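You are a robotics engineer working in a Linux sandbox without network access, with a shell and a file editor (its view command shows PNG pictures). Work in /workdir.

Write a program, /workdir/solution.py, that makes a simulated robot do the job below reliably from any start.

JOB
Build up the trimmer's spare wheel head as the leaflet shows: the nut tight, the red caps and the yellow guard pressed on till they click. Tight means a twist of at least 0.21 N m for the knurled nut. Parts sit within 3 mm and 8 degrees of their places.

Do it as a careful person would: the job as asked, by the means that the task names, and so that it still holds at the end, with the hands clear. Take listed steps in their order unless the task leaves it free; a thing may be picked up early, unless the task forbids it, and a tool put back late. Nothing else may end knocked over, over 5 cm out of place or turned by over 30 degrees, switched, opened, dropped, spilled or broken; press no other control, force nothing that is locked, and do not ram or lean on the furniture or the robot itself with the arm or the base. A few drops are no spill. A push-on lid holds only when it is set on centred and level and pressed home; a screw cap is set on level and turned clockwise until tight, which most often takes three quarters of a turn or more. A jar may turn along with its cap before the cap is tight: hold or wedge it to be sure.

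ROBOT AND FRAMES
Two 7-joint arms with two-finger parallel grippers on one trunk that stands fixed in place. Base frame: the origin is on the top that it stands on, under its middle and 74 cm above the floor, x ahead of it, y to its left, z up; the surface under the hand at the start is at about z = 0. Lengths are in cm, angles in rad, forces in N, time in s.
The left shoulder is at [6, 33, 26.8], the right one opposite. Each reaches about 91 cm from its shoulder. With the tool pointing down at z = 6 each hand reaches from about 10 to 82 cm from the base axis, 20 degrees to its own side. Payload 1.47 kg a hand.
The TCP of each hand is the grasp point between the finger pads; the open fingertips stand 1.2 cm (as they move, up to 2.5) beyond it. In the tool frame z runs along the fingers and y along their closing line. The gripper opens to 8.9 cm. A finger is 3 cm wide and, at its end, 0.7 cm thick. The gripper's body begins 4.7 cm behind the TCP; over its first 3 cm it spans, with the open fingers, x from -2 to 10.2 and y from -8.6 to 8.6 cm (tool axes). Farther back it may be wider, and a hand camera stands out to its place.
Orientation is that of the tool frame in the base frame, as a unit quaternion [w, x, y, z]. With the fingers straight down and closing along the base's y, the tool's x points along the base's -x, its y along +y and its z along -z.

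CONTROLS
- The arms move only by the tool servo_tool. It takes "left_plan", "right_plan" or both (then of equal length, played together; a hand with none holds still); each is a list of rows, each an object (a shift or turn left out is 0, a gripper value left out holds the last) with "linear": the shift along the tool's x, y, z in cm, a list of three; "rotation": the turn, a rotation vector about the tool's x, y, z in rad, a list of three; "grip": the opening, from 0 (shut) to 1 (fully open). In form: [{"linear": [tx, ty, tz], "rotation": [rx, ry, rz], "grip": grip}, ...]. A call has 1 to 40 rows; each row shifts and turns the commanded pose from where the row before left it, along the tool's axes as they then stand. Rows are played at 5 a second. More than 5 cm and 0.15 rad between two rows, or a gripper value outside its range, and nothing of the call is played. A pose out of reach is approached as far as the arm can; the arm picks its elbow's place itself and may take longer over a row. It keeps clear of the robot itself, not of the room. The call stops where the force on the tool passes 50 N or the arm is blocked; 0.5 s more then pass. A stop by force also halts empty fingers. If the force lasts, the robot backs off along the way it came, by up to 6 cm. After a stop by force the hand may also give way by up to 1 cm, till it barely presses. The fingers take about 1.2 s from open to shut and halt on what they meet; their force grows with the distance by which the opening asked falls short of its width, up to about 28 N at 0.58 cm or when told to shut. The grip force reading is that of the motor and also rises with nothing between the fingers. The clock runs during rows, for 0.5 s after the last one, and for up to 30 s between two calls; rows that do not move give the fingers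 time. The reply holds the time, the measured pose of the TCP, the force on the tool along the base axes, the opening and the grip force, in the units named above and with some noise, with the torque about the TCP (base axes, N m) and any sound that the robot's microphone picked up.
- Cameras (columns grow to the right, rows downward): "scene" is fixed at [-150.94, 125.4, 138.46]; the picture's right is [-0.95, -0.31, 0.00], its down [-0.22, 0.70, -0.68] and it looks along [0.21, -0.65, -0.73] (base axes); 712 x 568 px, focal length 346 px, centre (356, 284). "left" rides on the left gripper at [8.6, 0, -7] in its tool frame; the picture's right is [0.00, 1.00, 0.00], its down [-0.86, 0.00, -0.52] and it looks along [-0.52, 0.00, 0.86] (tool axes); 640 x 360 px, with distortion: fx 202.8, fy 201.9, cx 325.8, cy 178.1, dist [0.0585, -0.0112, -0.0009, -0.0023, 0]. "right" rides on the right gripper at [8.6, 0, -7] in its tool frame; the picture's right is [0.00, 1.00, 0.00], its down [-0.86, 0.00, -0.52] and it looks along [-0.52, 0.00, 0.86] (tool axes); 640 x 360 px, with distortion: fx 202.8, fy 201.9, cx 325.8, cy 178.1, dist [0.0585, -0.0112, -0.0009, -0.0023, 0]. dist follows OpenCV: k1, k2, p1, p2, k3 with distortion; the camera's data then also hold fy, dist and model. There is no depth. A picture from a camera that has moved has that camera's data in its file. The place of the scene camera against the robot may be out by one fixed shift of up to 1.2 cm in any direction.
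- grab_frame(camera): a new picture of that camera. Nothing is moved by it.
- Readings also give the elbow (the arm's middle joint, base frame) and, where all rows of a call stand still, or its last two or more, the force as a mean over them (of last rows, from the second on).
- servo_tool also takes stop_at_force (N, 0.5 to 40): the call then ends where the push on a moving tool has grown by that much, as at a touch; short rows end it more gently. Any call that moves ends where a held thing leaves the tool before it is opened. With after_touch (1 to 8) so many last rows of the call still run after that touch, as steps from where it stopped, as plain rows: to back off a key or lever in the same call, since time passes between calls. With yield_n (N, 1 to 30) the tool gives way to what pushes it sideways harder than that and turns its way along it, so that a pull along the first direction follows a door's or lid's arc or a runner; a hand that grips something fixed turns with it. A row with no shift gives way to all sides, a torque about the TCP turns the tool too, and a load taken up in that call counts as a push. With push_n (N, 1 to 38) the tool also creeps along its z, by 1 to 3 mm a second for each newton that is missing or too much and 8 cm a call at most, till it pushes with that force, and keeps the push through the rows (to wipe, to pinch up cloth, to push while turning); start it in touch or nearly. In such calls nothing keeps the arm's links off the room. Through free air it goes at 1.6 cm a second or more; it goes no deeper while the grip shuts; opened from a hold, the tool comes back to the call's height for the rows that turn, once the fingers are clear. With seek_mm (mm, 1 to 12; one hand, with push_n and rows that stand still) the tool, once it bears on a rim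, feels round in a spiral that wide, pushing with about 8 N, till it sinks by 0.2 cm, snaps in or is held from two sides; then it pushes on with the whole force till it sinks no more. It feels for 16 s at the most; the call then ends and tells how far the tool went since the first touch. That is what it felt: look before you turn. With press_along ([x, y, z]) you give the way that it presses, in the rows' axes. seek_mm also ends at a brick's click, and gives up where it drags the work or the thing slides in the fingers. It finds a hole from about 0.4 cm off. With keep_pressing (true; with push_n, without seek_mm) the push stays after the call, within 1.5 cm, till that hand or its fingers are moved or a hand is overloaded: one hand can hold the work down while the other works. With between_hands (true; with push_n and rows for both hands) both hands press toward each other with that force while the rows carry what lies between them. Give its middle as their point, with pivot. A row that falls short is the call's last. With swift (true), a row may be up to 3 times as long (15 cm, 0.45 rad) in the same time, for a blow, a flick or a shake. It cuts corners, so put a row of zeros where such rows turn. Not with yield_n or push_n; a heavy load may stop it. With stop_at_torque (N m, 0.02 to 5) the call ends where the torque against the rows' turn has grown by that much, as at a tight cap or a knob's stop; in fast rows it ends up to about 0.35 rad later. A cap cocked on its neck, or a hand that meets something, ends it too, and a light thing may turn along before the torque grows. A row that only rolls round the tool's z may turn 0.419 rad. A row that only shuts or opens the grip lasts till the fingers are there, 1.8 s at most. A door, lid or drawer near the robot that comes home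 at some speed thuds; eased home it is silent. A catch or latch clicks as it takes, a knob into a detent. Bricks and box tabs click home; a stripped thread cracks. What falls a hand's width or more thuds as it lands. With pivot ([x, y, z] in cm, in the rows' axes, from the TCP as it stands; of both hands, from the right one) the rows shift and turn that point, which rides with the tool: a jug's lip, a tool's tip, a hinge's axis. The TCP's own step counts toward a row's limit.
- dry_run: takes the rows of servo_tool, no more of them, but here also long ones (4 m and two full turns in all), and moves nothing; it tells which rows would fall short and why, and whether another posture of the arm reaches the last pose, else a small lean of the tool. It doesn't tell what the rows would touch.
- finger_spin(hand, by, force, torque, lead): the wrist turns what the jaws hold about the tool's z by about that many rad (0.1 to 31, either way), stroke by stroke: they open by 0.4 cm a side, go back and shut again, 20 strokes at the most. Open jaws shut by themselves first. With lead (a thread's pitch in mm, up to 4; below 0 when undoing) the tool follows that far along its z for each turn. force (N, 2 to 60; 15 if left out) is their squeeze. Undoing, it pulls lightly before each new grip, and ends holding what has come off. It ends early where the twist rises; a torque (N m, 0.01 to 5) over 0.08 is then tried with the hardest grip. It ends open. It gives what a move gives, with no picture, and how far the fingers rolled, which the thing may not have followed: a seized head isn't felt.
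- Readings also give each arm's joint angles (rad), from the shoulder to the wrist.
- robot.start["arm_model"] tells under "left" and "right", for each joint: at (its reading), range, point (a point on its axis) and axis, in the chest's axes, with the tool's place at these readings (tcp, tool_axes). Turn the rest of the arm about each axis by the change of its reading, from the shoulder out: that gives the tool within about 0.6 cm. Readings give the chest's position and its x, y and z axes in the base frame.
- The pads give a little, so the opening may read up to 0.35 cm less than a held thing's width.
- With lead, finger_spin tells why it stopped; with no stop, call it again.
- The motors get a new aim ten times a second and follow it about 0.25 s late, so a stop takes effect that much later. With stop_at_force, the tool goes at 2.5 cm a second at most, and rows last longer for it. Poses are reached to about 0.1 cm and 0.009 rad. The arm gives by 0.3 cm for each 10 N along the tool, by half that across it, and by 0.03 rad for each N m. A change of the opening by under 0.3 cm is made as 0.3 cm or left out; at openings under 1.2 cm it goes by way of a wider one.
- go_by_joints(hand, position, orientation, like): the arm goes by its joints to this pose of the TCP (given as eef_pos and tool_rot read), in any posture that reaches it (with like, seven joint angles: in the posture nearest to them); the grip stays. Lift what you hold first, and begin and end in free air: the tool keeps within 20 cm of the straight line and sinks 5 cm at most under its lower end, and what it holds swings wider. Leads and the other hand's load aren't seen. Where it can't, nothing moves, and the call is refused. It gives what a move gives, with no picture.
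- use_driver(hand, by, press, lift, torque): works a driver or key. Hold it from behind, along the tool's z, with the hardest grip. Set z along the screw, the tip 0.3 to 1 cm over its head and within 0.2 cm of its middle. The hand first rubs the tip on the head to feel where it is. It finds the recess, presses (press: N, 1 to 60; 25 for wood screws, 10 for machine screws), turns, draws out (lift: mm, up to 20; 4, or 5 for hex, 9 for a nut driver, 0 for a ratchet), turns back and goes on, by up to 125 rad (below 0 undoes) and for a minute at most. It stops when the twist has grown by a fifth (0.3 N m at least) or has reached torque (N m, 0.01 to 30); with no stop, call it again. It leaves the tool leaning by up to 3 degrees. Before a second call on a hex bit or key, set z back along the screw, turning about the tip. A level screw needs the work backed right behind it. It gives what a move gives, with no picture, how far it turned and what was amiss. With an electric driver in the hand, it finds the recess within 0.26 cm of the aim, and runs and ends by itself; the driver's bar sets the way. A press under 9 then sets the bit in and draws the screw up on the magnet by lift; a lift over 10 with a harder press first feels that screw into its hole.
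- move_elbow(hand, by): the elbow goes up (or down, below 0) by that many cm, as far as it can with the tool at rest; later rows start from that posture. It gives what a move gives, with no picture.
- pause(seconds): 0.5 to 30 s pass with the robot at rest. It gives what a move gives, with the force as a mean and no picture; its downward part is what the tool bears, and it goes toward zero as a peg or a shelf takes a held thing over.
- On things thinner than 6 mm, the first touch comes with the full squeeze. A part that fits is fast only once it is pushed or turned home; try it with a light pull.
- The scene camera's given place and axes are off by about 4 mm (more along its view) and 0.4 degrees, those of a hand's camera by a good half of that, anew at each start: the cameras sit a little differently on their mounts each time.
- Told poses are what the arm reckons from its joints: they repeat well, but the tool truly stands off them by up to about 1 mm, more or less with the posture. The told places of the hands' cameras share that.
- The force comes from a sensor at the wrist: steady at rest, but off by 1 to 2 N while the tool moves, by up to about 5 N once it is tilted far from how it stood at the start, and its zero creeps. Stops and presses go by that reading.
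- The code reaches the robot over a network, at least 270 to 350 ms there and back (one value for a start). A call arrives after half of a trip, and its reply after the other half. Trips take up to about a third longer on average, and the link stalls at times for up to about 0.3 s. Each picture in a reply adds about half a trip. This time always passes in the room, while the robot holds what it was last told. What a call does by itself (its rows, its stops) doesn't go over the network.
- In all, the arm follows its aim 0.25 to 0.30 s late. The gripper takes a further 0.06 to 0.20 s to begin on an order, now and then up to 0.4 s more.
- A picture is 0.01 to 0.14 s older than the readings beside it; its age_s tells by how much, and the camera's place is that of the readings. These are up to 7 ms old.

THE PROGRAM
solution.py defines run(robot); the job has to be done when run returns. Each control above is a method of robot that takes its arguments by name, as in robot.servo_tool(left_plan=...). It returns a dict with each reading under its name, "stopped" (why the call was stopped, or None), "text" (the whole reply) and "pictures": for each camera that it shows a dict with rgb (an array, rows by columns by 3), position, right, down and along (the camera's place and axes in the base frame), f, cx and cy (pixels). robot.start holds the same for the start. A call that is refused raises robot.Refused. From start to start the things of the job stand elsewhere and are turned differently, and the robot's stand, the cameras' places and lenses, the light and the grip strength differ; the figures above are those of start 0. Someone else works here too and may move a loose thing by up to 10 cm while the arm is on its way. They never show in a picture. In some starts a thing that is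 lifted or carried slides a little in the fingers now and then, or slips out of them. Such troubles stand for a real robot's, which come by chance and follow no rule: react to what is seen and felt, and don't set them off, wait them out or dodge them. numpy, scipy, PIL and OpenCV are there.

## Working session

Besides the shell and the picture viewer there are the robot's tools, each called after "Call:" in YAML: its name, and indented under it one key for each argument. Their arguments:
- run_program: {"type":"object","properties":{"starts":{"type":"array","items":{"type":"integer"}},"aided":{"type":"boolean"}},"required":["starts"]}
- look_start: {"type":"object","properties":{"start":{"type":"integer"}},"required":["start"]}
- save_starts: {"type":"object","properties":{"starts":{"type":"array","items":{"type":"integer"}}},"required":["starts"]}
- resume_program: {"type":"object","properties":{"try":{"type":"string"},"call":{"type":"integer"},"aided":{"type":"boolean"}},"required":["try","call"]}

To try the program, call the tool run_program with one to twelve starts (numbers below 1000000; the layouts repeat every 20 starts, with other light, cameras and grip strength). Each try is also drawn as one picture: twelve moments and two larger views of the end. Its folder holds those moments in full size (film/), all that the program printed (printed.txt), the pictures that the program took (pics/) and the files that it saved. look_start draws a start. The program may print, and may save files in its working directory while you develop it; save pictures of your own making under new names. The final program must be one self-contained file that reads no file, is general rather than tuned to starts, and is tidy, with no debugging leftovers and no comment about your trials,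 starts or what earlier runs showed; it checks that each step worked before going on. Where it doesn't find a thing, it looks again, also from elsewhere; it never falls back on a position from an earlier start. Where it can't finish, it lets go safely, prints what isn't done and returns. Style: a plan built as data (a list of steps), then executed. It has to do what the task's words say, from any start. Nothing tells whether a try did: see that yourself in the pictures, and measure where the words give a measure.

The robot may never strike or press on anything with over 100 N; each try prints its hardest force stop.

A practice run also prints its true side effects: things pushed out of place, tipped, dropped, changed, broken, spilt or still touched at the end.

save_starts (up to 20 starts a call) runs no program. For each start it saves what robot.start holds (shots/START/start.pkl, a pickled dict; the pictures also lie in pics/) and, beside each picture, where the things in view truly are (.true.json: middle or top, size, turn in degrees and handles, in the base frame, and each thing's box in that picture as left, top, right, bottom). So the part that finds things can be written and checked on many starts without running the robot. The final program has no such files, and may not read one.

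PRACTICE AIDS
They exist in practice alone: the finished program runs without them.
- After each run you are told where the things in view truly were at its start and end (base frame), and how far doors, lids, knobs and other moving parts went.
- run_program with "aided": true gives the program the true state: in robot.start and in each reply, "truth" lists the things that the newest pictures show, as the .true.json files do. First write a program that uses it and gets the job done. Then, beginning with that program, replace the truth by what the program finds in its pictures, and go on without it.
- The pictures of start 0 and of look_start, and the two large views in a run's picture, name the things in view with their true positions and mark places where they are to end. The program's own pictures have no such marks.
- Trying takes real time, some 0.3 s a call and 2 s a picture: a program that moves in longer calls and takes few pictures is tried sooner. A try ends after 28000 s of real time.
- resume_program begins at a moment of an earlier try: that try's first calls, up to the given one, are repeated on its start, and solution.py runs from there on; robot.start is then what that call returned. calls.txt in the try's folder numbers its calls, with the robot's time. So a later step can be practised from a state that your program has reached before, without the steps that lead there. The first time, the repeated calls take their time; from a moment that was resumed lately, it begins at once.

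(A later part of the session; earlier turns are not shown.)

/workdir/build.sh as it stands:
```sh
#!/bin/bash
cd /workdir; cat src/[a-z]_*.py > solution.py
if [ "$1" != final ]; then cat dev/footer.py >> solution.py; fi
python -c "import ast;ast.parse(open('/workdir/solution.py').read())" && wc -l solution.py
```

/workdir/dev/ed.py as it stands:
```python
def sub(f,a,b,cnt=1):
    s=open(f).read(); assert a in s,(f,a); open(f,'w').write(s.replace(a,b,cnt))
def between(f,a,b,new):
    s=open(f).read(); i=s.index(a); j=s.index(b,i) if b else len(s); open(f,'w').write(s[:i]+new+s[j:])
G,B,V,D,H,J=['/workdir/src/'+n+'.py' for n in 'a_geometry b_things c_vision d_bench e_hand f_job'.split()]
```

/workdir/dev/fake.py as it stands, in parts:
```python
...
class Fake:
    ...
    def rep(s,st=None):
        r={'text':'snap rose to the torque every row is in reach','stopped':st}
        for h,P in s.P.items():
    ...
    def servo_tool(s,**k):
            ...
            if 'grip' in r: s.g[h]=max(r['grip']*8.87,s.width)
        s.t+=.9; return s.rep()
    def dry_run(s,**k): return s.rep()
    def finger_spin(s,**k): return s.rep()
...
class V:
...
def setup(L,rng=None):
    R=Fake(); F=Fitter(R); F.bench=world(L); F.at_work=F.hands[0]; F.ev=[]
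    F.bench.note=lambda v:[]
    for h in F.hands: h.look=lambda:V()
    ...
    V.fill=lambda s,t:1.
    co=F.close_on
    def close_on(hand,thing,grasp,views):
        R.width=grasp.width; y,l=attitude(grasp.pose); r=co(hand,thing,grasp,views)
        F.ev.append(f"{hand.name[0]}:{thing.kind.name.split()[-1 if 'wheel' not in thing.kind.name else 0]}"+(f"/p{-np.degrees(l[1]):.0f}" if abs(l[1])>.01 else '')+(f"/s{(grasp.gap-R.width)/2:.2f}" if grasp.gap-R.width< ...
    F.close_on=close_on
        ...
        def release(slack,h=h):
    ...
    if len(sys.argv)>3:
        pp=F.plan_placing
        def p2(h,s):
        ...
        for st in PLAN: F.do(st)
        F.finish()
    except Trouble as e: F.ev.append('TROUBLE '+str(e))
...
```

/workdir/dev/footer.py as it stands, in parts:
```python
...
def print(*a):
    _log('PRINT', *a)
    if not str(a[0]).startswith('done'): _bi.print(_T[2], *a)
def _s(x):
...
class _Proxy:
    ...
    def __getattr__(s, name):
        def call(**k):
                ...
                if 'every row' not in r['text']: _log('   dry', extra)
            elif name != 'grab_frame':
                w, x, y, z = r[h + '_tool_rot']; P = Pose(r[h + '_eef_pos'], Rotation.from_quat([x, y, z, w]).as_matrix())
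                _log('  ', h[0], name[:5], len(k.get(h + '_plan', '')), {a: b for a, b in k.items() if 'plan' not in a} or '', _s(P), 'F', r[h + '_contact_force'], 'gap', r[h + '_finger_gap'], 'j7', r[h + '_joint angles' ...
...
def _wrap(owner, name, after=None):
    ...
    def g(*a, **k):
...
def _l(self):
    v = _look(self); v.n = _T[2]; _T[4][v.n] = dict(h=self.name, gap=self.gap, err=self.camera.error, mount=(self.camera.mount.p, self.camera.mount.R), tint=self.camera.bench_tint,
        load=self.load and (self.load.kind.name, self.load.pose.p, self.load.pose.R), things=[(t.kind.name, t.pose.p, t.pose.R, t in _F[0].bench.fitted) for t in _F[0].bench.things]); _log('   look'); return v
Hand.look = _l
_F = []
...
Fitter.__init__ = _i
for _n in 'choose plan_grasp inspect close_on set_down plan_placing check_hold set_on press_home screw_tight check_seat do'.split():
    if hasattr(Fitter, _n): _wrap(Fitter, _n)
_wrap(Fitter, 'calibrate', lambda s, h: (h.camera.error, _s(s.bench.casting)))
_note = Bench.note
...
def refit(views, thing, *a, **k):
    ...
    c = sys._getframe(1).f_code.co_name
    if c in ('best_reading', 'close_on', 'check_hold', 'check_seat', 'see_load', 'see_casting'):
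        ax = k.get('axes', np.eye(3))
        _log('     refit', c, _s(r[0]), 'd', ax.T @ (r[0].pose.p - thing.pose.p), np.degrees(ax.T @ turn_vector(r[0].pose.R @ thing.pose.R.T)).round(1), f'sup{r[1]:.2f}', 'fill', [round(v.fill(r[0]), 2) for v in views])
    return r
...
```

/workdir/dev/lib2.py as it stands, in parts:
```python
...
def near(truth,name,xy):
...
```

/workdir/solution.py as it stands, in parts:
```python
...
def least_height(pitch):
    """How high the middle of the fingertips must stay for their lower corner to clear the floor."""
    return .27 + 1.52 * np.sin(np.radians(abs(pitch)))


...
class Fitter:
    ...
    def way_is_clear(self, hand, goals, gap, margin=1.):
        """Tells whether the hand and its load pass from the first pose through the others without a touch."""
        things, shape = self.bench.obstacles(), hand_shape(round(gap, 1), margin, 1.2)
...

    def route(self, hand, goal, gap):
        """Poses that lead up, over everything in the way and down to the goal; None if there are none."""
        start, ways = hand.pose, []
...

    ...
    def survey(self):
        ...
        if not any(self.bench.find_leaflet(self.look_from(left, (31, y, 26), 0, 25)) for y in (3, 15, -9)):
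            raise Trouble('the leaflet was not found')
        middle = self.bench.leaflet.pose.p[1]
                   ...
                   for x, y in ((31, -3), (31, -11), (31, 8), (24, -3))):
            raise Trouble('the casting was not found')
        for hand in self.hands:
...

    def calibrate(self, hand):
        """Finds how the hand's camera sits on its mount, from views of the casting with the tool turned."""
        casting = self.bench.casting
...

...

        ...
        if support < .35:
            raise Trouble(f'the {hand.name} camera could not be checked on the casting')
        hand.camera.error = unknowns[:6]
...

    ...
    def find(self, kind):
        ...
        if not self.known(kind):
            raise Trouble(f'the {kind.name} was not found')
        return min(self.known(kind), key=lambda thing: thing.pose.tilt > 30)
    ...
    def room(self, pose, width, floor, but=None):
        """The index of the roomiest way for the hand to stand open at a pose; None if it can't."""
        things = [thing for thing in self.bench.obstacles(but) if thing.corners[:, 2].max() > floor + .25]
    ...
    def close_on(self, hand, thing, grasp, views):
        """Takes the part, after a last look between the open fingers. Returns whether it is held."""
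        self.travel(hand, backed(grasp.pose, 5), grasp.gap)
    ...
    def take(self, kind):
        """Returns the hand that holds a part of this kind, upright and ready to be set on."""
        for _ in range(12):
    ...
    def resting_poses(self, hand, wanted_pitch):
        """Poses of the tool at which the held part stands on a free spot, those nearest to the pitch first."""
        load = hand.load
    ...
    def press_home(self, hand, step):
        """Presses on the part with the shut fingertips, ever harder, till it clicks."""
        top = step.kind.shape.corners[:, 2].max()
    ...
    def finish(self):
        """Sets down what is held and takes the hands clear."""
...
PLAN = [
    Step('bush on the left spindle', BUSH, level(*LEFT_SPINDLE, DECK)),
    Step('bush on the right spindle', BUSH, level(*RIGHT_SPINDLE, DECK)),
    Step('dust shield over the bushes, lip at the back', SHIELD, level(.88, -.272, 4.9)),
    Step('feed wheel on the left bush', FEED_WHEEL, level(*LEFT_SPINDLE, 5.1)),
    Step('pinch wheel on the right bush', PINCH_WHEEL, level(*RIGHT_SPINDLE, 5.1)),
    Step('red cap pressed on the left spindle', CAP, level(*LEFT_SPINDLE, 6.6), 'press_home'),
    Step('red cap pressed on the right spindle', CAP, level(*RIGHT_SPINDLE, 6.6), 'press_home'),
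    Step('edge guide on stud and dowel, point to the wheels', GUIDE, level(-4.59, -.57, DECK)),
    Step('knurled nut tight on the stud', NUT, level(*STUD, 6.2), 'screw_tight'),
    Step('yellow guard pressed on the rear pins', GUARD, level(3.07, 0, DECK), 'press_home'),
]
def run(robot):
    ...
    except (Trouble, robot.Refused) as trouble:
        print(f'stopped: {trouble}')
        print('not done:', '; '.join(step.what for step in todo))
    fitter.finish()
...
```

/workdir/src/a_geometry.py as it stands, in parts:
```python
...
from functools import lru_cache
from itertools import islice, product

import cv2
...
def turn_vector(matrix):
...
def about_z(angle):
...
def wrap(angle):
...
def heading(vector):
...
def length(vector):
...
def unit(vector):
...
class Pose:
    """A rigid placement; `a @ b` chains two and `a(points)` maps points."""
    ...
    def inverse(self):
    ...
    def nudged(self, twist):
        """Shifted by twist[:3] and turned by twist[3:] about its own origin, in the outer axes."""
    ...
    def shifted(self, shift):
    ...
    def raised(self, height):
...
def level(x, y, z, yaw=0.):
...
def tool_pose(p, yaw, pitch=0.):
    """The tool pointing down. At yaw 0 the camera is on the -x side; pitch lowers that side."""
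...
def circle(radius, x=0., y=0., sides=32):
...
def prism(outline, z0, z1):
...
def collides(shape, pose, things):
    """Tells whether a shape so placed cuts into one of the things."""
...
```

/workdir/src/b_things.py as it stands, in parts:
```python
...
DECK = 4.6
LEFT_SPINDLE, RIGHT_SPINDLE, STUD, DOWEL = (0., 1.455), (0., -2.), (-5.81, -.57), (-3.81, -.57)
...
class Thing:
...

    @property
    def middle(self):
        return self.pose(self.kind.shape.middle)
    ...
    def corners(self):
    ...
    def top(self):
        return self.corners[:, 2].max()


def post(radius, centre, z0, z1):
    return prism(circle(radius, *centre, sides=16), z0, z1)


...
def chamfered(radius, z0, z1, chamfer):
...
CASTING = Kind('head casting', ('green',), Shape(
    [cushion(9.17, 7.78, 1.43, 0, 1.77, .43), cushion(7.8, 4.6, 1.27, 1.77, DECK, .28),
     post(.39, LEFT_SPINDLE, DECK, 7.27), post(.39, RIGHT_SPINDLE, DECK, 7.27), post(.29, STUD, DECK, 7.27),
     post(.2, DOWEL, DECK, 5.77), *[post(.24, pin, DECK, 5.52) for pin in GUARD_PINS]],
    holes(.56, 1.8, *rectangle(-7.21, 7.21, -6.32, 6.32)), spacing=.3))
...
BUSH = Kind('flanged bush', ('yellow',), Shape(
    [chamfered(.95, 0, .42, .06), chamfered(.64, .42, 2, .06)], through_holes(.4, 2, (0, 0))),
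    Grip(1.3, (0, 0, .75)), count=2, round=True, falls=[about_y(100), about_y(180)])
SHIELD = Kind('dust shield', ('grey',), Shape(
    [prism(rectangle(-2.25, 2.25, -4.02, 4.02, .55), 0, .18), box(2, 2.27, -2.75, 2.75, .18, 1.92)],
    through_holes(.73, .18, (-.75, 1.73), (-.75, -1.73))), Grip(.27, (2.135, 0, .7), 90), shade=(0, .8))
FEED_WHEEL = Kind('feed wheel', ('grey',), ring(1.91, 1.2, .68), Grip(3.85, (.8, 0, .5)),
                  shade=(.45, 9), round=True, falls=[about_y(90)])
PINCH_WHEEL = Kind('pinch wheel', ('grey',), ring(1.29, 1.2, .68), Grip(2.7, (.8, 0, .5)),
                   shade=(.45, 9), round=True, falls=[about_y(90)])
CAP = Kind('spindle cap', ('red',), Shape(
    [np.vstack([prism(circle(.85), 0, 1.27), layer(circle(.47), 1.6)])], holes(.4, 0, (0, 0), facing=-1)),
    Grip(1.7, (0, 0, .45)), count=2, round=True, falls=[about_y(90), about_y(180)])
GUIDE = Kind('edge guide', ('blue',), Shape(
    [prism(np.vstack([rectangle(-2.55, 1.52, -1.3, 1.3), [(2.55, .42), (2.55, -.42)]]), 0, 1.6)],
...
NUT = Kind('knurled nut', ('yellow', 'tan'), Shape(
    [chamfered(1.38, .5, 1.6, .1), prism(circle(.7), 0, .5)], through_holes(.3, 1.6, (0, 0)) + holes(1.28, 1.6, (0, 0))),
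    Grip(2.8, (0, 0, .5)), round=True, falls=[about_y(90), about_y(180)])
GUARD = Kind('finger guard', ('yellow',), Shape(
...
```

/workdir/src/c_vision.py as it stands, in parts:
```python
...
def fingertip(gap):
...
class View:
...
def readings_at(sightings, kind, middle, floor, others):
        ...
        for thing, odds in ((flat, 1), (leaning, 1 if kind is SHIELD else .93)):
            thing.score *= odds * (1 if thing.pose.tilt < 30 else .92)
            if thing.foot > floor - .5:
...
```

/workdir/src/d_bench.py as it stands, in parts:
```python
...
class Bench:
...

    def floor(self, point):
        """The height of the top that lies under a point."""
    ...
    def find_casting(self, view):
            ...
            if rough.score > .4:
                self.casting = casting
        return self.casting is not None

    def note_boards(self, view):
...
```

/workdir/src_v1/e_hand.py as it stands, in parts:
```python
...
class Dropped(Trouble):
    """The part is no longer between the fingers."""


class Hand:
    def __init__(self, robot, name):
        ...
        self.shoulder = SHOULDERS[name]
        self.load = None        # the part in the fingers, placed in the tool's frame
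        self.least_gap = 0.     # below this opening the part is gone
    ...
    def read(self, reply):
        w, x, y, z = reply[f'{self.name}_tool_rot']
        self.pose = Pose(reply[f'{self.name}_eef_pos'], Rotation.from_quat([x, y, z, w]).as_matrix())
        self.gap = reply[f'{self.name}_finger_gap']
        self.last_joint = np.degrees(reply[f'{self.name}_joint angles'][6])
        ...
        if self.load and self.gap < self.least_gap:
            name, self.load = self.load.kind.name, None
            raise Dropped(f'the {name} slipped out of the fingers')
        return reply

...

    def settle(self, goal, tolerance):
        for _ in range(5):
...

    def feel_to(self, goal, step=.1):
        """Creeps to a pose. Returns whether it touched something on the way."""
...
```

```bash
cd /workdir; cat > src/f_job.py <<'E'


# ---------------------------------------------------------------- grasps

ROOM = [(.8, .8), (.6, .45), (.4, .25), (.25, .1)]       # slack of each finger and margin around the hand, roomiest first
PITCHES = (0, 10, 20, 28, -10, -20, -28)


@dataclass
class Grasp:
    pose: Pose
    width: float
    cost: float
    set_down: float = None      # the pitch at which the part is to be set down and taken anew; None if it needn't be
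    gap: float = FULL_GAP


def least_height(pitch):
    """How high the middle of the fingertips must stay for their lower corner to clear the floor."""
    return .27 + 1.52 * np.sin(np.radians(abs(pitch)))


def upright_grasps(thing):
    """Grasps with which a standing part can be set on and, failing these, taken to where there is more room."""
    kind, grip = thing.kind, thing.kind.grip
    for pitch, yaw in product(PITCHES, range(0, 360, 15) if kind.round else (grip.yaw, grip.yaw + 180)):
        tips = about_z(yaw * kind.round) @ (*grip.tips[:2], max(grip.tips[2], least_height(pitch)))
        pose = thing.pose @ backed(tool_pose(tips, yaw, pitch), fingertip(grip.width))
        yield Grasp(pose, grip.width, 3 * bool(pitch) + abs(pitch) / 20 + .5 * (pitch < 0), pitch or None)


def loose_grasps(thing):
    """Grasps with which a fallen part can be tipped upright and, failing these, any part be moved as it lies."""
    up, points = thing.pose.R[:, 2], thing.pose(thing.kind.shape.points)
    flat_axis = min(thing.pose.R.T[::-1] if not thing.kind.round else [up], key=lambda axis: abs(axis[2]))

    def across(tips, yaw, pitch, cost, set_down):
        pose = tool_pose((*tips[:2], thing.foot + least_height(pitch)), yaw, pitch)
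        local = pose.inverse()(points)
        spans = local[(np.abs(local[:, 0]) < 1.6) & (local[:, 2] < 0), 1]
        if len(spans) and .5 < np.ptp(spans) < 8.2:
            centre = Pose((0, (spans.min() + spans.max()) / 2, -fingertip(np.ptp(spans))))
            yield Grasp(pose @ centre, np.ptp(spans), cost, set_down)

    for yaw in heading(flat_axis) + np.arange(0, 360, 30 if thing.kind.round and abs(up[2]) > .9 else 90):
        away = about_z(yaw)[:, 0]
        if thing.fallen and (away @ up < -.35 or up[2] < -.95):
            tips = thing.middle + away * (((thing.corners - thing.middle) @ away).max() - 2.25)
            yield from across(tips, yaw, 0, 0, max(-thing.pose.tilt, -72))
        for pitch, shift in product(PITCHES, (0, .8, -.8)):
            yield from across(thing.middle + shift * away, yaw, pitch, 8 + abs(pitch) / 10 + abs(shift), pitch)


# ---------------------------------------------------------------- the work

HOVER = 7.8         # the height of a part's underside just over the spindles
CLEAR = 13.5        # the height of the TCP well over the finished head


@dataclass
class Step:
    what: str
    kind: Kind
    seat: Pose              # the part's place on the casting
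    depth: float            # how far it goes onto its pins
    finish: Callable        # what makes it fast and checks it, once it is set on


class Fitter:
    def __init__(self, robot):
        self.robot, self.bench = robot, Bench()
        self.hands = [Hand(robot, name) for name in SHOULDERS]
        self.at_work = self.hands[1]
        self.missed = []        # the poses of grasps that failed

    # ------------------------------------------------------------ getting about

    def way_is_clear(self, hand, goals, gap, margin):
        """Tells whether the hand and its load pass from the first pose through the others without a touch."""
        things, shape = self.bench.obstacles(), hand_shape(round(gap, 1), margin, 1.2)
        poses = hand.path(goals, 2, 12)[len(hand.path(goals[:1], 2, 12)) - 1:]
        if not all(hand.suits(pose, lenient=True) and lowest(pose, gap) > 1.2 for pose in poses):
            return False
        return not any(collides(shape, pose, things) or hand.load and collides(with_margin(hand.load.kind), pose @ hand.load.pose, things)
                       for pose in [poses[-1], *poses])

    def route(self, hand, goal, gap):
        """Poses that lead up, over everything in the way and down to the goal; None if there are none."""
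        start, ways = hand.pose, []
        for lift in (0, 2, 4, 7, 11, 16):
            height = min(max(start.p[2], goal.p[2]) + lift, max(28, start.p[2]))
            first, last = [Pose((*end.p[:2], height), end.R) if lift else end for end in (start, goal)]
            ways.append((lift, [first, last]))
            for cost, spot in ((8, start.p[:2]), (8, goal.p[:2]), (12, (32, 24 * hand.side))):
                ways.append((lift + cost, [first, *[hand.swung(end, (*spot, height)) for end in (start, goal)], last]))
        for margin in (1., .25):
            for _, way in sorted(ways, key=lambda way: way[0]):
                if self.way_is_clear(hand, way, gap, margin):
                    return way + [goal]
        return None

    def travel(self, hand, goal, gap=None, then=()):
        """Takes the hand to a pose from which it can go on through further ones. Returns whether there was a way."""
        if self.at_work is not hand:
            self.park()
            self.at_work = hand
        way = self.route(hand, goal, max(hand.gap, gap or 0))
        if not (way and hand.reaches([*way, *then])):
            return False
        for pose in way:
            if not hand.pose.near(pose, .3, 1.2):
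                hand.go(pose, 2.5 if hand.load else 4.5, gap)
        if gap is not None and abs(hand.gap - gap) > .3:
            hand.set_gap(gap)
        return True

    def park(self):
        """Takes the hand at work out to its own side."""
        hand = self.at_work
        if not any(self.travel(hand, tool_pose((29, 48 * hand.side, 24), yaw * hand.side)) for yaw in (90, 180, 0)):
            raise Trouble(f'the {hand.name} hand has no way out')

    # ------------------------------------------------------------ finding things

    def views_from(self, hand, stations):
        """A view from each station (position, yaw and pitch) that the hand can get to."""
        for station in stations:
            if hand.suits(tool_pose(*station)) and self.travel(hand, tool_pose(*station), FULL_GAP):
                yield hand.look()

    def views_of(self, hand, thing):
        """Close views of a thing from clearly different sides, those with the freest sight first."""
        sights = []
        for pitch, yaw in product((0, 15, -15, 30), range(0, 360, 36)):
            pose = backed(tool_pose(thing.middle, yaw, pitch), 8)
            if hand.suits(pose):
                eye = pose(hand.camera.mount.p)
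                sights.append((8 * self.bench.hidden_share(eye, thing) + abs(pitch) / 20, pose, unit(eye - thing.middle)))
        while sights:
            sights.sort(key=lambda sight: sight[0] + abs(hand.wind(sight[1]) - hand.wind(hand.pose)) / 200)
            _, pose, ray = sights.pop(0)
            if self.travel(hand, pose, FULL_GAP):
                sights = [sight for sight in sights if sight[2] @ ray < np.cos(np.radians(32))]
                yield hand.look()

    def find_casting(self, hand):
        middle = self.bench.leaflet.pose.p[1]
        stations = [((x, middle + y * hand.side, 24), 90 * hand.side) for x, y in ((31, -3), (31, -11), (31, 8), (24, -3))]
        if not any(map(self.bench.find_casting, self.views_from(hand, stations))):
            raise Trouble('the casting was not found')

    def calibrate(self, hand):
        """Finds how the hand's camera sits on its mount, from views of the casting with the tool turned."""
        casting = self.bench.casting
        yaws = np.array([0, 90, 180]) * hand.side
        views = list(self.views_from(hand, [(casting.pose((0, 0, CLEAR)) + about_z(yaw) @ (2, 0, 0), yaw) for yaw in yaws]))

        def place(unknowns, view):
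            view.correct(unknowns[:6])
            return casting.pose.nudged(np.array([*unknowns[6:8], 0, 0, 0, unknowns[8]]))

        unknowns, support = fit(views, CASTING.shape, place, [.25] * 3 + [.005] * 3 + [.4, .4, .01], (10, 7, 4, 2.5, 1.5, 1.5))
        if support < .35:
            raise Trouble(f'the {hand.name} camera could not be checked on the casting')
        hand.camera.error = unknowns[:6]
        casting.pose = place(unknowns, views[0])

    def survey(self):
        left = self.hands[0]
        for hand in self.hands:
            hand.go(Pose((min(hand.pose.p[0], 31), hand.pose.p[1], max(hand.pose.p[2], 26)), hand.pose.R))
        if not any(map(self.bench.find_leaflet, self.views_from(left, [((31, y, 26), 0, 25) for y in (3, 15, -9)]))):
            raise Trouble('the leaflet was not found')
        self.find_casting(left)
        for hand in self.hands:
            self.calibrate(hand)
            middle = self.bench.casting.pose.p[1]
            for view in self.views_from(hand, [((31, middle + y * hand.side, 24), 90 * hand.side) for y in (14, 32)]):
                self.bench.note(view)

    def search(self):
        """Views from all over the bench, with the hand at work first."""
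        middle = self.bench.casting.pose.p[1]
        for x, z, yaw, ys in ((31, 24, 90, (-4, 14, 32)), (26, 20, 0, (0, 20, 36)), (32, 20, 180, (0, 20, 36))):
            for hand in sorted(self.hands, key=lambda hand: hand is not self.at_work):
                yield from self.views_from(hand, [((x, middle + y * hand.side, z), yaw * hand.side) for y in ys])

    def find(self, kind):
        """The likeliest loose part of this kind; where none is known, it is searched for."""
        if not self.bench.likeliest(kind):
            for view in self.search():
                self.bench.note(view)
                if self.bench.likeliest(kind):
                    break
            else:
                self.bench.refuted.clear()
                raise Trouble(f'the {kind.name} was not found')
        return self.bench.likeliest(kind)

    def inspect(self, hand, thing):
        """Looks at a part from two sides. Returns it as it stands, with the views."""
        for _ in range(3):
            views = list(islice(self.views_of(hand, thing), 2))
            if len(views) < 2:
                return None, views
            for view in views:
                self.bench.note(view)
            expected, thing = thing, self.bench.locate(views, thing)
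            if not thing:
                raise Trouble(f'no {expected.kind.name} was where it had been seen')
            if length(thing.middle - expected.middle) < 3:
                break
        return thing, views

    # ------------------------------------------------------------ taking a part

    def room(self, pose, width, floor, but=None):
        """The index of the roomiest way for the hand to stand open at a pose; None if it can't."""
        things = [thing for thing in self.bench.obstacles(but) if thing.top > floor + .25]
        if lowest(pose, width) > floor + .15:
            for index, (slack, margin) in enumerate(ROOM):
                if not collides(hand_shape(round(width + 2 * slack, 1), margin), pose, things):
                    return index
        return None

    def grasps(self, hand, thing):
        """The grasps for which there is room, the best first."""
        grasps = [] if thing.fallen else list(upright_grasps(thing))
        grasps += [] if thing.kind.round and not thing.fallen else loose_grasps(thing)
        for grasp in grasps:
            wind = hand.wind(grasp.pose)
            grasp.cost += abs(wind - hand.wind(hand.pose)) / 200 + abs(wind - 180) / 300
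            grasp.cost += 3 * sum(grasp.pose.near(pose, 1.5, 35) for pose in self.missed)
            if not thing.kind.round and grasp.set_down is None:
                grasp.cost += abs(hand.wind(self.bench.casting.pose @ thing.pose.inverse() @ grasp.pose) - 180) / 100
        fitting = []
        for grasp in sorted(grasps, key=lambda grasp: grasp.cost):
            if len(fitting) < 30 and hand.suits(grasp.pose):
                room = self.room(grasp.pose, grasp.width, thing.foot, but=thing)
                if room is not None:
                    grasp.cost += .3 * room ** 2
                    grasp.gap = min(grasp.width + 2 * ROOM[room][0], FULL_GAP)
                    fitting.append(grasp)
        return sorted(fitting, key=lambda grasp: grasp.cost)

    def close_on(self, hand, thing, grasp, views):
        """Takes the part, after a last look between the open fingers."""
        self.missed.append(grasp.pose)
        hand.go(backed(grasp.pose, 3))
        if hand.feel_to(grasp.pose, .4) and length(hand.pose.p - grasp.pose.p) > .3:
            raise Trouble(f'the fingers met something on the way to the {thing.kind.name}')
        view, exact = hand.look(), thing
        if self.bench.hidden_share(view.camera.p, thing) < .4:
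            seen, support = refit([view], thing, [.1, .1, .03, 0, 0, .01])
            if support < .25 or length(seen.middle - thing.middle) > .3:
                raise Trouble(f'the {thing.kind.name} was not between the fingers')
            exact = refit(views + [view], thing, [.1, .1, .1, .003, .003, .02], (2, 1.5))[0]
        if not hand.grip(exact, grasp.width):
            hand.set_gap(grasp.gap)
            raise Trouble(f'the fingers did not close on the {thing.kind.name}')
        self.missed.pop()
        self.bench.loose.remove(thing)
        hand.go(hand.pose.raised(1.5), .5)

    def pick_up(self, thing):
        """Picks a part up with whichever hand gets at it. Returns the grasp; None if there is none."""
        for hand in sorted(self.hands, key=lambda hand: length(thing.middle[:2] - hand.shoulder)):
            found, views = self.inspect(hand, thing)
            for grasp in self.grasps(hand, found) if found else []:
                if self.travel(hand, backed(grasp.pose, 5), grasp.gap, then=[grasp.pose]):
                    self.close_on(hand, found, grasp, views)
                    return grasp
        return None

    def make_room(self, thing):
        """Moves aside the nearest part that hems in this one."""
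        neighbours = [other for other in self.bench.loose if other.kind.grip and .7 < length(other.middle - thing.middle) < 9]
        for other in sorted(neighbours, key=lambda other: length(other.middle - thing.middle)):
            grasp = self.pick_up(other)
            if grasp:
                return self.set_down(self.at_work, grasp.set_down or 0)
        raise Trouble(f'the {thing.kind.name} can\'t be got at')

    def take(self, kind):
        """Returns the hand that holds a part of this kind, upright and ready to be set on."""
        thing = self.find(kind)
        for _ in range(6):
            grasp = self.pick_up(thing)
            if not grasp:
                self.make_room(thing)
            elif grasp.set_down is not None:
                thing = self.set_down(self.at_work, grasp.set_down)
            else:
                return self.at_work
        raise Trouble(f'the {kind.name} could not be taken upright')

    def resting_poses(self, hand, wanted_pitch):
        """Poses of the tool at which the held part stands on a free spot, those nearest to the pitch first."""
        load = hand.load
        spots = list(islice(self.bench.free_spots(hand.shoulder, hand.pose.p, load.kind.shape.radius), 80))
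        for pitch in np.linspace(wanted_pitch, 0, 1 + int(abs(wanted_pitch) / 3)):
            winds = sorted((90, 60, 270, 300) if pitch < -35 else range(45, 345, 45), key=lambda wind: abs(wind - hand.wind(hand.pose)))
            for spot, wind in product(spots, winds):
                pose = tool_pose((0, 0, 0), heading(spot[:2] - hand.shoulder) + wind, pitch)
                part = Thing(load.kind, pose @ load.pose)
                pose = pose.shifted(spot - [*part.middle[:2], part.foot])
                if lowest(pose, hand.gap) < spot[2] + .16:
                    break
                awkward = part.pose.tilt > 48 and abs(wrap(heading(part.pose.R[:, 2]) - hand.bearing(pose))) > 125
                if hand.suits(pose) and not awkward and self.room(pose, hand.gap, spot[2]) == 0:
                    yield pose, spot[2]

    def set_down(self, hand, pitch=0):
        """Stands the held part on a free spot and returns it."""
        for pose, floor in islice(self.resting_poses(hand, pitch), 40):
            if self.travel(hand, pose.raised(2.5), then=[pose]):
                hand.go(pose.raised(1.2), .6)
                hand.feel_to(pose.raised(-.4), .15)
                part = hand.release(.8)
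                if part.pose.tilt < 48:
                    part.pose = level(*part.pose.p[:2], floor, part.pose.yaw)
                self.bench.loose.append(part)
                hand.go(backed(hand.pose, 3).raised(3), 1.)
                return part
        raise Trouble(f'there is no place to set the {hand.load.kind.name} down')

    # ------------------------------------------------------------ setting a part on

    def placings(self, hand, step):
        """Ways to set the held part on, the best first: its seat as turned, the height to let go at, the fingers' slack."""
        load, choices = hand.load, []
        for yaw in range(0, 360, 15) if load.kind.round else [0]:
            seat = step.seat @ level(0, 0, 0, yaw)
            pose = self.bench.casting.pose @ seat @ load.pose.inverse()
            for drop in np.arange(0, max(step.depth - .4, .1), .1) if hand.suits(pose) else []:
                room = self.room(pose.raised(drop), load.kind.grip.width, DECK)
                if room is not None:
                    cost = 3 * drop + .4 * room + abs(hand.wind(pose) - hand.wind(hand.pose)) / 400 + abs(hand.wind(pose) - 180) / 300
                    choices.append((cost, seat, drop, min(ROOM[room][0], .4)))
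                    break
        return [choice[1:] for choice in sorted(choices, key=lambda choice: choice[0])]

    def check_hold(self, hand):
        """Looks at the held part over the casting, and corrects the places of both."""
        view, bench, expected = hand.look(), self.bench, hand.held
        reaches = (6, 4, 2.5, 1.5, 1.5)
        held, support = refit([view], expected, [.1, .03, .03, .01, .05, .01], reaches, axes=hand.pose.R)
        shift = held.middle - expected.middle
        hand.load.pose = hand.load.pose.shifted(shift @ hand.pose.R)
        if support < .25 or not Pose(held.middle, held.pose.R).near(Pose(expected.middle, expected.pose.R), .3, 6):
            raise Trouble(f'the {held.kind.name} slid in the fingers')
        casting, support = refit([view], bench.casting, [.3, .3, .1, .001, .001, .004], reaches, [held, *bench.fitted])
        if support < .3:
            self.set_down(hand)
            self.find_casting(hand)
            raise Trouble('the casting was not where it had been seen')
        bench.casting = casting

    def set_on(self, hand, step):
        """Lowers the held part onto its pins and lets go, unless it has yet to be screwed on."""
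        def tool(height):
            return self.bench.casting.pose @ seat.raised(height) @ hand.load.pose.inverse()

        def is_on():
            return hand.pose.p[2] < tool(drop).p[2] + min((step.depth - drop) / 2, .5)

        hover = HOVER - step.seat.p[2]
        for seat, drop, slack in self.placings(hand, step):
            if self.travel(hand, tool(hover + 2), then=[tool(drop)]):
                break
        else:
            raise Trouble(f'there is no room for the hand to set the {step.kind.name} on')
        hand.clicked = False
        for _ in range(3):
            hand.go(tool(hover + .3), 1.)
            self.check_hold(hand)
            hand.settle(tool(hover))
            hand.feel_to(tool(drop or -.15))
            if step.kind is NUT:
                return
            if not is_on():
                hand.servo([{}] * 3, push_n=10, seek_mm=4)
            if is_on():
                self.bench.loose.append(hand.release(slack))
                return
            hand.go(hand.pose.raised(tool(hover + .3).p[2] - hand.pose.p[2]), .3)
        raise Trouble(f'the {step.kind.name} did not go on')

    def check_seat(self, hand, step):
        """Lifts the hand and looks, from other sides too if need be, whether the part sits at its place."""
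        bench = self.bench
        expected = Thing(step.kind, bench.casting.pose @ step.seat)
        height, lean = (.6, 15) if step.kind is SHIELD else (.25, 6)        # the shield tips till a wheel weighs on it
        hand.go(hand.pose.raised(CLEAR - hand.pose.p[2]), 1.)
        hand.set_gap(FULL_GAP)
        for view in chain([hand.look()], islice(self.views_of(hand, expected), 2)):
            seen, support = refit([view], expected, [.02, .02, .3, .02, .02, .01], (6, 4, 2.5, 1.5), [bench.casting, *bench.fitted])
            if support > .35 and view.fill(seen) > .3 and seen.pose.near(expected.pose, height, lean):
                return
        raise Trouble(f'the {step.kind.name} does not sit at its place')

    def press_home(self, hand, step):
        """Presses on the part with the shut fingertips, ever harder, till it clicks."""
        top = (self.bench.casting.pose @ step.seat)((*step.kind.grip.tips[:2], step.kind.shape.corners[:, 2].max()))
        pose = backed(tool_pose(top, attitude(hand.pose)[0]), fingertip(0))
        hand.go(hand.pose.raised(pose.p[2] + 1.6 - hand.pose.p[2]), 1.)
        hand.set_gap(0)
        hand.go(pose.raised(1))
        if hand.feel_to(pose.raised(-.5)):
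            for force in (20, 30, 38):
                if not hand.clicked:
                    hand.servo([{}] * 5, push_n=force)
            if not hand.clicked:
                hand.move(hand.pose.raised(-2), .1, stop_at_force=40)
        hand.go(hand.pose.raised(3), 1.)
        if not hand.clicked:
            raise Trouble(f'the {step.kind.name} did not click')

    def screw_tight(self, hand, step):
        """Spins the held nut down till the twist has risen to well over the one asked for."""
        self.bench.loose.append(hand.held)
        hand.load = None
        for _ in range(6):
            reply = hand.read(self.robot.finger_spin(hand=hand.name, by=20, force=15, torque=.3, lead=1.))
            if 'rose to the torque' in reply['text']:
                return self.check_seat(hand, step)
            if hand.gap < step.kind.grip.width:
                break
        raise Trouble(f'the {step.kind.name} did not come tight')

    # ------------------------------------------------------------ whole steps

    def empty_hand(self):
        """Draws the hand at work back, and sets down what it holds."""
        hand = self.at_work
        hand.go(backed(hand.pose, max(0, min(4, CLEAR - hand.pose.p[2]))), 1.)
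        if hand.load:
            self.set_down(hand)

    def do(self, step):
        for attempt in range(12):
            try:
                if attempt:
                    self.empty_hand()
                hand = self.take(step.kind)
                self.set_on(hand, step)
                step.finish(self, hand, step)
                self.bench.mount(step.kind, step.seat)
                return
            except Dropped as trouble:
                print(f'{step.what}: {trouble}')
                self.bench.expect_fallen(trouble.part)
            except Trouble as trouble:
                print(f'{step.what}: {trouble}')
        raise Trouble('the step failed too often')

    def leave(self):
        """Lets go of what is held and takes the hands clear."""
        for action in (self.empty_hand, self.park):
            try:
                action()
            except (Trouble, self.robot.Refused) as trouble:
                print(f'on leaving: {trouble}')


PLAN = [
    Step('bush on the left spindle', BUSH, level(*LEFT_SPINDLE, DECK), 2.67, Fitter.check_seat),
    Step('bush on the right spindle', BUSH, level(*RIGHT_SPINDLE, DECK), 2.67, Fitter.check_seat),
    Step('dust shield over the bushes, lip at the back', SHIELD, level(.75, -.272, 5.), 1.6, Fitter.check_seat),
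    Step('feed wheel on the left bush', FEED_WHEEL, level(*LEFT_SPINDLE, 5.25), 1.3, Fitter.check_seat),
    Step('pinch wheel on the right bush', PINCH_WHEEL, level(*RIGHT_SPINDLE, 5.25), 1.3, Fitter.check_seat),
    Step('red cap pressed on the left spindle', CAP, level(*LEFT_SPINDLE, 6.6), .67, Fitter.press_home),
    Step('red cap pressed on the right spindle', CAP, level(*RIGHT_SPINDLE, 6.6), .67, Fitter.press_home),
    Step('edge guide on stud and dowel, point to the wheels', GUIDE, level(-4.66, -.57, DECK), 1.17, Fitter.check_seat),
    Step('knurled nut tight on the stud', NUT, level(*STUD, 6.2), 0, Fitter.screw_tight),
    Step('yellow guard pressed on the rear pins', GUARD, level(3.07, 0, DECK), .92, Fitter.press_home),
]


def run(robot):
    fitter, todo = Fitter(robot), list(PLAN)
    try:
        fitter.survey()
        while todo:
            fitter.do(todo[0])
            print('done:', todo.pop(0).what)
    except (Trouble, robot.Refused) as trouble:
        print(f'stopped: {trouble}')
        print('not done:', '; '.join(step.what for step in todo))
    fitter.leave()
E
python - <<'E'
exec(open('/workdir/dev/ed.py').read())
sub(G,"from itertools import islice, product\n","from itertools import chain, islice, product\nfrom typing import Callable\n")
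sub(G,'''    @property
    def yaw(self):''','''    def near(self, other, distance, angle):
        return length(self.p - other.p) < distance and np.degrees(length(turn_vector(self.R.T @ other.R))) < angle

    @property
    def yaw(self):''')
sub(B,'''        return self.corners[:, 2].max()
''','''        return self.corners[:, 2].max()

    @property
    def fallen(self):
        return self.pose.tilt > 30
''')
sub(B,"[chamfered(1.38, .5, 1.6, .1), prism(circle(.7), 0, .5)]","[chamfered(1.38, .65, 1.6, .075), prism(circle(.7), 0, .65)]")
sub(V,"odds * (1 if thing.pose.tilt < 30 else .92)","odds * (.92 if thing.fallen else 1)")
sub(D,'''    def floor(self, point):''','''    def likeliest(self, kind):
        return max((thing for thing in self.loose if thing.kind is kind), key=lambda thing: thing.score, default=None)

    def mount(self, kind, seat):
        """Counts the part at a seat as done."""
        place = (self.casting.pose @ seat)(kind.shape.middle)
        self.loose = [thing for thing in self.loose if thing.kind is not kind or length(thing.middle - place) > 2]
        self.mounted.append(Thing(kind, seat))
        self.refuted.clear()

    def expect_fallen(self, part):
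        """Takes a part that slipped to lie under the place where it was last held."""
        self.loose.append(Thing(part.kind, level(*part.pose.p[:2], self.floor(part.pose.p), part.pose.yaw)))
        self.refuted.clear()

    def floor(self, point):''')
sub(D,'''                self.casting = casting
        return self.casting is not None''','''                self.casting = casting
                return True
        return False''')
sub(H,'''    """The part is no longer between the fingers."""
''','''    """A part is no longer between the fingers."""

    def __init__(self, part):
        super().__init__(f'the {part.kind.name} slipped out of the fingers')
        self.part = part
''')
sub(H,'''        w, x, y, z = reply[f'{self.name}_tool_rot']
''','''        w, x, y, z = reply[f'{self.name}_tool_rot']
        before = self.pose.p
''')
sub(H,'''            name, self.load = self.load.kind.name, None
            raise Dropped(f'the {name} slipped out of the fingers')
''','''            part, self.load, back = self.held, None, before - self.pose.p
            part.pose = part.pose.shifted(unit(back) * min(length(back), 5))
            raise Dropped(part)
''')
sub(H,"        self.load = None        # the part","        self.pose = Pose()\n        self.load = None        # the part")
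between(H,"    def settle(","    def feel_to",'''    def settle(self, goal):
        """Takes the hand to a pose as exactly as the arm allows."""
        for _ in range(4):
            self.move(goal)
            if length(goal.p[:2] - self.pose.p[:2]) < .045:
                break

''')
F='/workdir/dev/footer.py'
sub(F,"things=[(t.kind.name, t.pose.p, t.pose.R, t in _F[0].bench.fitted) for t in _F[0].bench.things]","things=[(t.kind.name, t.pose.p, t.pose.R, i >= len(_F[0].bench.things) - len(_F[0].bench.mounted)) for i, t in enumerate(_F[0].bench.things)]")
sub(F,"'choose plan_grasp inspect close_on set_down plan_placing check_hold set_on press_home screw_tight check_seat do'","'inspect make_room close_on set_down check_hold set_on press_home screw_tight check_seat empty_hand do'")
sub(F,"_wrap(Fitter, 'calibrate'","for _p in PLAN: _p.finish = getattr(Fitter, _p.finish.__name__)\n_wrap(Fitter, 'calibrate'")
sub(F,"if c in ('best_reading', 'close_on', 'check_hold', 'check_seat', 'see_load', 'see_casting'):","if c in ('close_on', 'check_hold', 'check_seat'):")
sub(F,"[round(v.fill(r[0]), 2) for v in views]","[round(float(v.fill(r[0])), 2) for v in views]")
sub(F,"    if not str(a[0]).startswith('done'): _bi.print(_T[2], *a)","    if not str(a[0]).startswith('done'): _bi.print(_T[2], str(a[0]).split(': ')[-1] if len(a) == 1 else a)")
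sub(F,"            elif name != 'grab_frame':","            elif name != 'grab_frame':\n                if name == 'finger_spin' or 'push_n' in k: extra.append(('M', r[h + '_moment']))")
E
cat > /tmp/fk.py <<'E'
exec(open('/workdir/dev/ed.py').read())
F='/workdir/dev/fake.py'
between(F,"    F.bench.note=","    co=F.close_on",'''    F.bench.note=lambda v:None
    for h in F.hands:
        def look(h=h):
            v=V(); v.camera=h.pose@Pose((8.6,0,-7)); return v
        h.look=look; h.camera.mount=Pose((8.6,0,-7))
    F.bench.locate=lambda views,e:min([t for t in F.bench.loose if t.kind is e.kind],key=lambda t:length(t.middle-e.middle))
    globals()['refit']=lambda views,thing,*a,**k:(Thing(thing.kind,thing.pose),1.)
    V.fill=lambda s,t:1.
''')
sub(F,"+('' if r else '!')","")
between(F,"        pp=F.plan_placing","    try:",'''        pp=F.placings
        def p2(h,s):
            rs=pp(h,s); r=rs[0]; F.ev.append(f"[y{attitude(r[0]@h.load.pose.inverse())[0]:.0f} d{r[1]:.1f} s{r[2]}]"); return rs
        F.placings=p2
''')
sub(F,"F.finish()","F.leave()")
sub(F,"        s.t+=.9; return s.rep()","        s.t+=.9; return s.rep('touch' if 'stop_at_force' in k and s.g[h]==0 else None)")
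E
python /tmp/fk.py; ./build.sh; (python dev/fake.py 0 2 v > /tmp/f0.txt 2>&1 &  python dev/fake.py 1 2 v > /tmp/f1.txt 2>&1; wait); sort -n /tmp/f0.txt /tmp/f1.txt | cut -c1-420
```

```text
1608 solution.py
0 sim384 n180 cpu6 r:bush [y-120 d0.0 s0.4] l:bush/p20 down[16. 10.]t0w136 l:bush [y120 d0.0 s0.4] l:shield/s0.60 [y90 d0.0 s0.4] r:feed [y135 d0.0 s0.4] r:pinch [y-120 d0.0 s0.25] l:cap [y120 d0.0 s0.4] r:cap [y-105 d0.0 s0.4] l:guide [y180 d0.0 s0.4] r:nut [y-120 d0.0 s0.4] l:guard [y180 d0.0 s0.4]
edge guide on stud and dowel, point to the wheels: there is no place to set the edge guide down
edge guide on stud and dowel, point to the wheels: there is no place to set the edge guide down
edge guide on stud and dowel, point to the wheels: there is no place to set the edge guide down
edge guide on stud and dowel, point to the wheels: there is no place to set the edge guide down
edge guide on stud and dowel, point to the wheels: there is no place to set the edge guide down
edge guide on stud and dowel, point to the wheels: there is no place to set the edge guide down
edge guide on stud and dowel, point to the wheels: there is no place to set the edge guide down
edge guide on stud and dowel, point to the wheels: there is no place to set the edge guide down
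edge guide on stud and dowel, point to the wheels: there is no place to set the edge guide down
edge guide on stud and dowel, point to the wheels: there is no place to set the edge guide down
edge guide on stud and dowel, point to the wheels: there is no place to set the edge guide down
edge guide on stud and dowel, point to the wheels: there is no place to set the edge guide down
1 sim404 n192 cpu6 l:bush/p10 down[32. 40.]t0w180 l:bush [y120 d0.0 s0.4] r:bush [y-120 d0.0 s0.4] l:shield [y90 d0.0 s0.4] r:feed [y135 d0.0 s0.4] r:pinch [y-120 d0.0 s0.25] r:cap [y-120 d0.0 s0.4] l:cap [y105 d0.0 s0.4] l:guide [y-0 d0.0 s0.4] r:nut/p10 down[ 32. -32.]t0w224 r:nut [y-135 d0.0 s0.4] l:guard [y0 d0.0 s0.4]
2 sim300 n150 cpu6 l:bush/s0.40 [y120 d0.0 s0.4] r:bush [y-105 d0.0 s0.4] l:shield/p-2 [y-90 d0.0 s0.4] r:feed/p10 down[ 20. -12.]t0w226 r:feed [y135 d0.0 s0.4] r:pinch [y-120 d0.0 s0.25] r:cap [y-120 d0.0 s0.4] l:cap [y105 d0.0 s0.4] l:guide/p28 TROUBLE the step failed too often
3 sim484 n238 cpu6 l:bush [y120 d0.0 s0.4] r:bush/p20 down[ 32. -34.]t0w224 r:bush [y-120 d0.0 s0.4] l:shield [y90 d0.0 s0.4] r:feed/p20 down[ 32. -30.]t0w225 r:feed [y135 d0.0 s0.4] r:pinch [y-120 d0.0 s0.25] r:cap/p10 down[ 32. -30.]t0w224 r:cap [y-120 d0.0 s0.4] l:cap/p10/s0.60 down[28. 46.]t0w180 l:cap [y105 d0.0 s0.4] l:guide/p20 down[28. 48.]t0w180 l:guide [y180 d0.0 s0.4] r:nut [y-105 d0.0 s0.4] l:guard [y180 
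4 sim374 n174 cpu5 l:bush [y120 d0.0 s0.4] r:bush [y-120 d0.0 s0.4] l:shield [y90 d0.0 s0.4] r:feed [y135 d0.0 s0.4] r:pinch [y-120 d0.0 s0.25] r:cap [y-120 d0.0 s0.4] l:cap [y105 d0.0 s0.4] l:guide/p20 down[26. 52.]t0w136 l:guide [y-180 d0.0 s0.4] r:nut [y-120 d0.0 s0.4] l:guard [y-0 d0.0 s0.4]
5 sim394 n188 cpu5 r:bush [y-120 d0.0 s0.4] l:bush [y120 d0.0 s0.4] l:shield [y-90 d0.0 s0.4] r:feed [y135 d0.0 s0.4] r:pinch [y-120 d0.0 s0.25] r:cap/p10 down[ 32. -38.]t0w136 r:cap [y120 d0.0 s0.4] l:cap [y105 d0.0 s0.4] l:guide [y180 d0.0 s0.4] r:nut/p10 down[ 32. -32.]t0w224 r:nut [y-135 d0.0 s0.4] l:guard [y180 d0.0 s0.4]
6 sim476 n220 cpu5 r:bush [y-120 d0.0 s0.4] l:bush/p20/w1.9 down[23.3 52.7]t101w268 l:bush/s0.60/w1.6 down[29.7 52.4]t32w87 l:bush [y120 d0.0 s0.4] l:shield [y90 d0.0 s0.4] r:feed [y135 d0.0 s0.4] r:pinch [y-120 d0.0 s0.25] l:cap [y120 d0.0 s0.4] r:cap [y-105 d0.0 s0.4] l:guide/p10 down[34. 52.]t0w224 l:guide [y-180 d0.0 s0.4] r:nut/p10 down[ 30. -24.]t0w224 r:nut [y-120 d0.0 s0.4] l:guard [y-180 d0.0 s0.4]
7 sim371 n178 cpu5 l:bush/p20 down[16. 10.]t0w136 l:bush [y120 d0.0 s0.4] r:bush [y-120 d0.0 s0.4] l:shield [y90 d0.0 s0.4] r:feed [y135 d0.0 s0.4] r:pinch [y-120 d0.0 s0.25] r:cap [y-120 d0.0 s0.4] l:cap [y105 d0.0 s0.4] l:guide [y-180 d0.0 s0.4] r:nut [y-120 d0.0 s0.4] l:guard [y180 d0.0 s0.4]
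8 sim374 n178 cpu5 l:bush [y120 d0.0 s0.4] r:bush [y-120 d0.0 s0.4] l:shield [y90 d0.0 s0.4] r:feed [y135 d0.0 s0.4] r:pinch [y-120 d0.0 s0.25] r:cap [y-120 d0.0 s0.4] l:cap [y105 d0.0 s0.4] l:guide/p20 down[30. 52.]t0w269 l:guide [y180 d0.0 s0.4] r:nut [y-120 d0.0 s0.4] l:guard [y-180 d0.0 s0.4]
9 sim373 n177 cpu5 r:bush [y-120 d0.0 s0.4] l:bush/p20 down[16. 10.]t0w136 l:bush [y120 d0.0 s0.4] l:shield [y90 d0.0 s0.4] r:feed [y135 d0.0 s0.4] r:pinch [y-120 d0.0 s0.25] r:cap [y-120 d0.0 s0.4] l:cap [y105 d0.0 s0.4] l:guide [y180 d0.0 s0.4] r:nut [y-120 d0.0 s0.4] l:guard [y180 d0.0 s0.4]
10 sim511 n248 cpu6 r:bush [y-120 d0.0 s0.4] l:bush/p10 down[28. 46.]t0w136 l:bush [y120 d0.0 s0.4] l:shield [y90 d0.0 s0.4] r:feed/p20 down[ 30. -42.]t0w270 r:feed/s0.60 [y135 d0.0 s0.4] r:pinch [y-120 d0.0 s0.25] r:cap/p20 down[ 32. -32.]t0w224 r:cap [y-120 d0.0 s0.4] l:cap/p20 down[28. 46.]t0w136 l:cap [y105 d0.0 s0.4] l:guide/p10 down[28. 48.]t0w180 l:guide [y180 d0.0 s0.4] r:nut/p10 down[ 32. -30.]t0w224 r:nut [
11 sim496 n239 cpu7 l:bush [y120 d0.0 s0.4] r:bush [y-120 d0.0 s0.4] l:shield [y90 d0.0 s0.4] r:feed/p20 down[ 30. -42.]t0w270 r:feed [y135 d0.0 s0.4] r:pinch [y-120 d0.0 s0.25] r:cap/p10/s0.60 down[ 28. -20.]t0w46 r:cap [y-120 d0.0 s0.4] r:cap/p10 down[ 28. -20.]t0w91 r:cap [y-105 d0.0 s0.4] l:guide/p20/s0.60 down[28. 48.]t0w137 l:guide [y180 d0.0 s0.4] r:nut/p10 down[ 30. -24.]t0w180 r:nut [y-120 d0.0 s0.4] l:guard
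12 sim369 n176 cpu5 r:bush [y-120 d0.0 s0.4] l:bush [y120 d0.0 s0.4] l:shield [y90 d0.0 s0.4] r:feed [y135 d0.0 s0.4] r:pinch/s0.60 [y-120 d0.0 s0.25] r:cap [y-120 d0.0 s0.4] l:cap [y105 d0.0 s0.4] l:guide/p10 down[30. 24.]t0w180 l:guide [y-180 d0.0 s0.4] r:nut [y-120 d0.0 s0.4] l:guard [y0 d0.0 s0.4]
13 sim461 n222 cpu6 l:bush [y120 d0.0 s0.4] r:bush [y-120 d0.0 s0.4] l:shield [y90 d0.0 s0.4] r:feed/p20 down[ 32. -38.]t0w225 r:feed [y135 d0.0 s0.4] r:pinch [y-120 d0.0 s0.25] l:cap/p20 down[32. 40.]t0w180 l:cap [y120 d0.0 s0.4] r:cap/p20 down[ 30. -24.]t0w224 r:cap [y-105 d0.0 s0.4] l:guide/p10 down[30. 42.]t0w225 l:guide [y180 d0.0 s0.4] r:nut [y-120 d0.0 s0.4] l:guard [y-180 d0.0 s0.4]
14 sim401 n192 cpu5 r:bush [y-120 d0.0 s0.4] l:bush/p20 down[32. 38.]t0w136 l:bush [y120 d0.0 s0.4] l:shield/s0.41 down[32.2 39.9]t11w315 l:shield [y90 d0.0 s0.4] r:feed [y135 d0.0 s0.4] r:pinch [y-120 d0.0 s0.25] r:cap [y-120 d0.0 s0.4] l:cap [y105 d0.0 s0.4] l:guide [y180 d0.0 s0.4] r:nut [y-120 d0.0 s0.4] l:guard [y-0 d0.0 s0.4]
15 sim407 n192 cpu5 l:bush [y120 d0.0 s0.4] r:bush/p10 down[ 28. -46.]t0w269 r:bush [y-120 d0.0 s0.4] l:shield/s0.40 down[30.1 41.8]t10w92 l:shield [y90 d0.0 s0.4] r:feed [y135 d0.0 s0.4] r:pinch [y-120 d0.0 s0.25] r:cap [y-120 d0.0 s0.4] l:cap [y105 d0.0 s0.4] l:guide [y-0 d0.0 s0.4] r:nut [y-120 d0.0 s0.4] l:guard [y180 d0.0 s0.4]
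16 sim430 n206 cpu5 l:bush/w1.6 down[39.9 42.5]t32w88 l:bush [y120 d0.0 s0.4] r:bush [y-120 d0.0 s0.4] l:shield [y90 d0.0 s0.4] r:feed [y135 d0.0 s0.4] r:pinch [y-120 d0.0 s0.25] r:cap [y-120 d0.0 s0.4] l:cap/p10 down[30. 44.]t0w180 l:cap [y105 d0.0 s0.4] l:guide/p20 down[28. 46.]t0w180 l:guide [y180 d0.0 s0.4] r:nut [y-105 d0.0 s0.4] l:guard [y-180 d0.0 s0.4]
17 sim397 n186 cpu5 r:bush [y-120 d0.0 s0.4] l:bush/p10 down[16. 10.]t0w136 l:bush [y120 d0.0 s0.4] l:shield [y90 d0.0 s0.4] r:feed [y135 d0.0 s0.4] r:pinch [y-120 d0.0 s0.25] l:cap [y120 d0.0 s0.4] r:cap [y-105 d0.0 s0.4] l:guide/p10 down[26. 52.]t0w180 l:guide [y180 d0.0 s0.4] r:nut [y-120 d0.0 s0.4] l:guard [y180 d0.0 s0.4]
18 sim510 n250 cpu6 l:bush/w1.6 down[39.9 42.5]t32w88 l:bush [y120 d0.0 s0.4] r:bush/p10 down[ 32. -34.]t0w224 r:bush [y-120 d0.0 s0.4] l:shield [y90 d0.0 s0.4] r:feed/p20 down[ 30. -42.]t0w180 r:feed [y135 d0.0 s0.4] r:pinch [y-120 d0.0 s0.25] r:cap/p10 down[ 28. -20.]t0w269 r:cap [y-120 d0.0 s0.4] l:cap/p20 down[30. 44.]t0w180 l:cap [y105 d0.0 s0.4] l:guide/p10 down[28. 46.]t0w135 l:guide [y180 d0.0 s0.4] r:nut [y-
19 sim399 n190 cpu5 l:bush [y120 d0.0 s0.4] r:bush/p10 down[ 32. -30.]t0w224 r:bush [y-120 d0.0 s0.4] l:shield [y-90 d0.0 s0.4] r:feed [y135 d0.0 s0.4] r:pinch [y-120 d0.0 s0.25] r:cap [y-120 d0.0 s0.4] l:cap [y105 d0.0 s0.4] l:guide/p10 down[34. 52.]t0w136 l:guide [y180 d0.0 s0.4] r:nut [y-120 d0.0 s0.4] l:guard [y180 d0.0 s0.4]
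```

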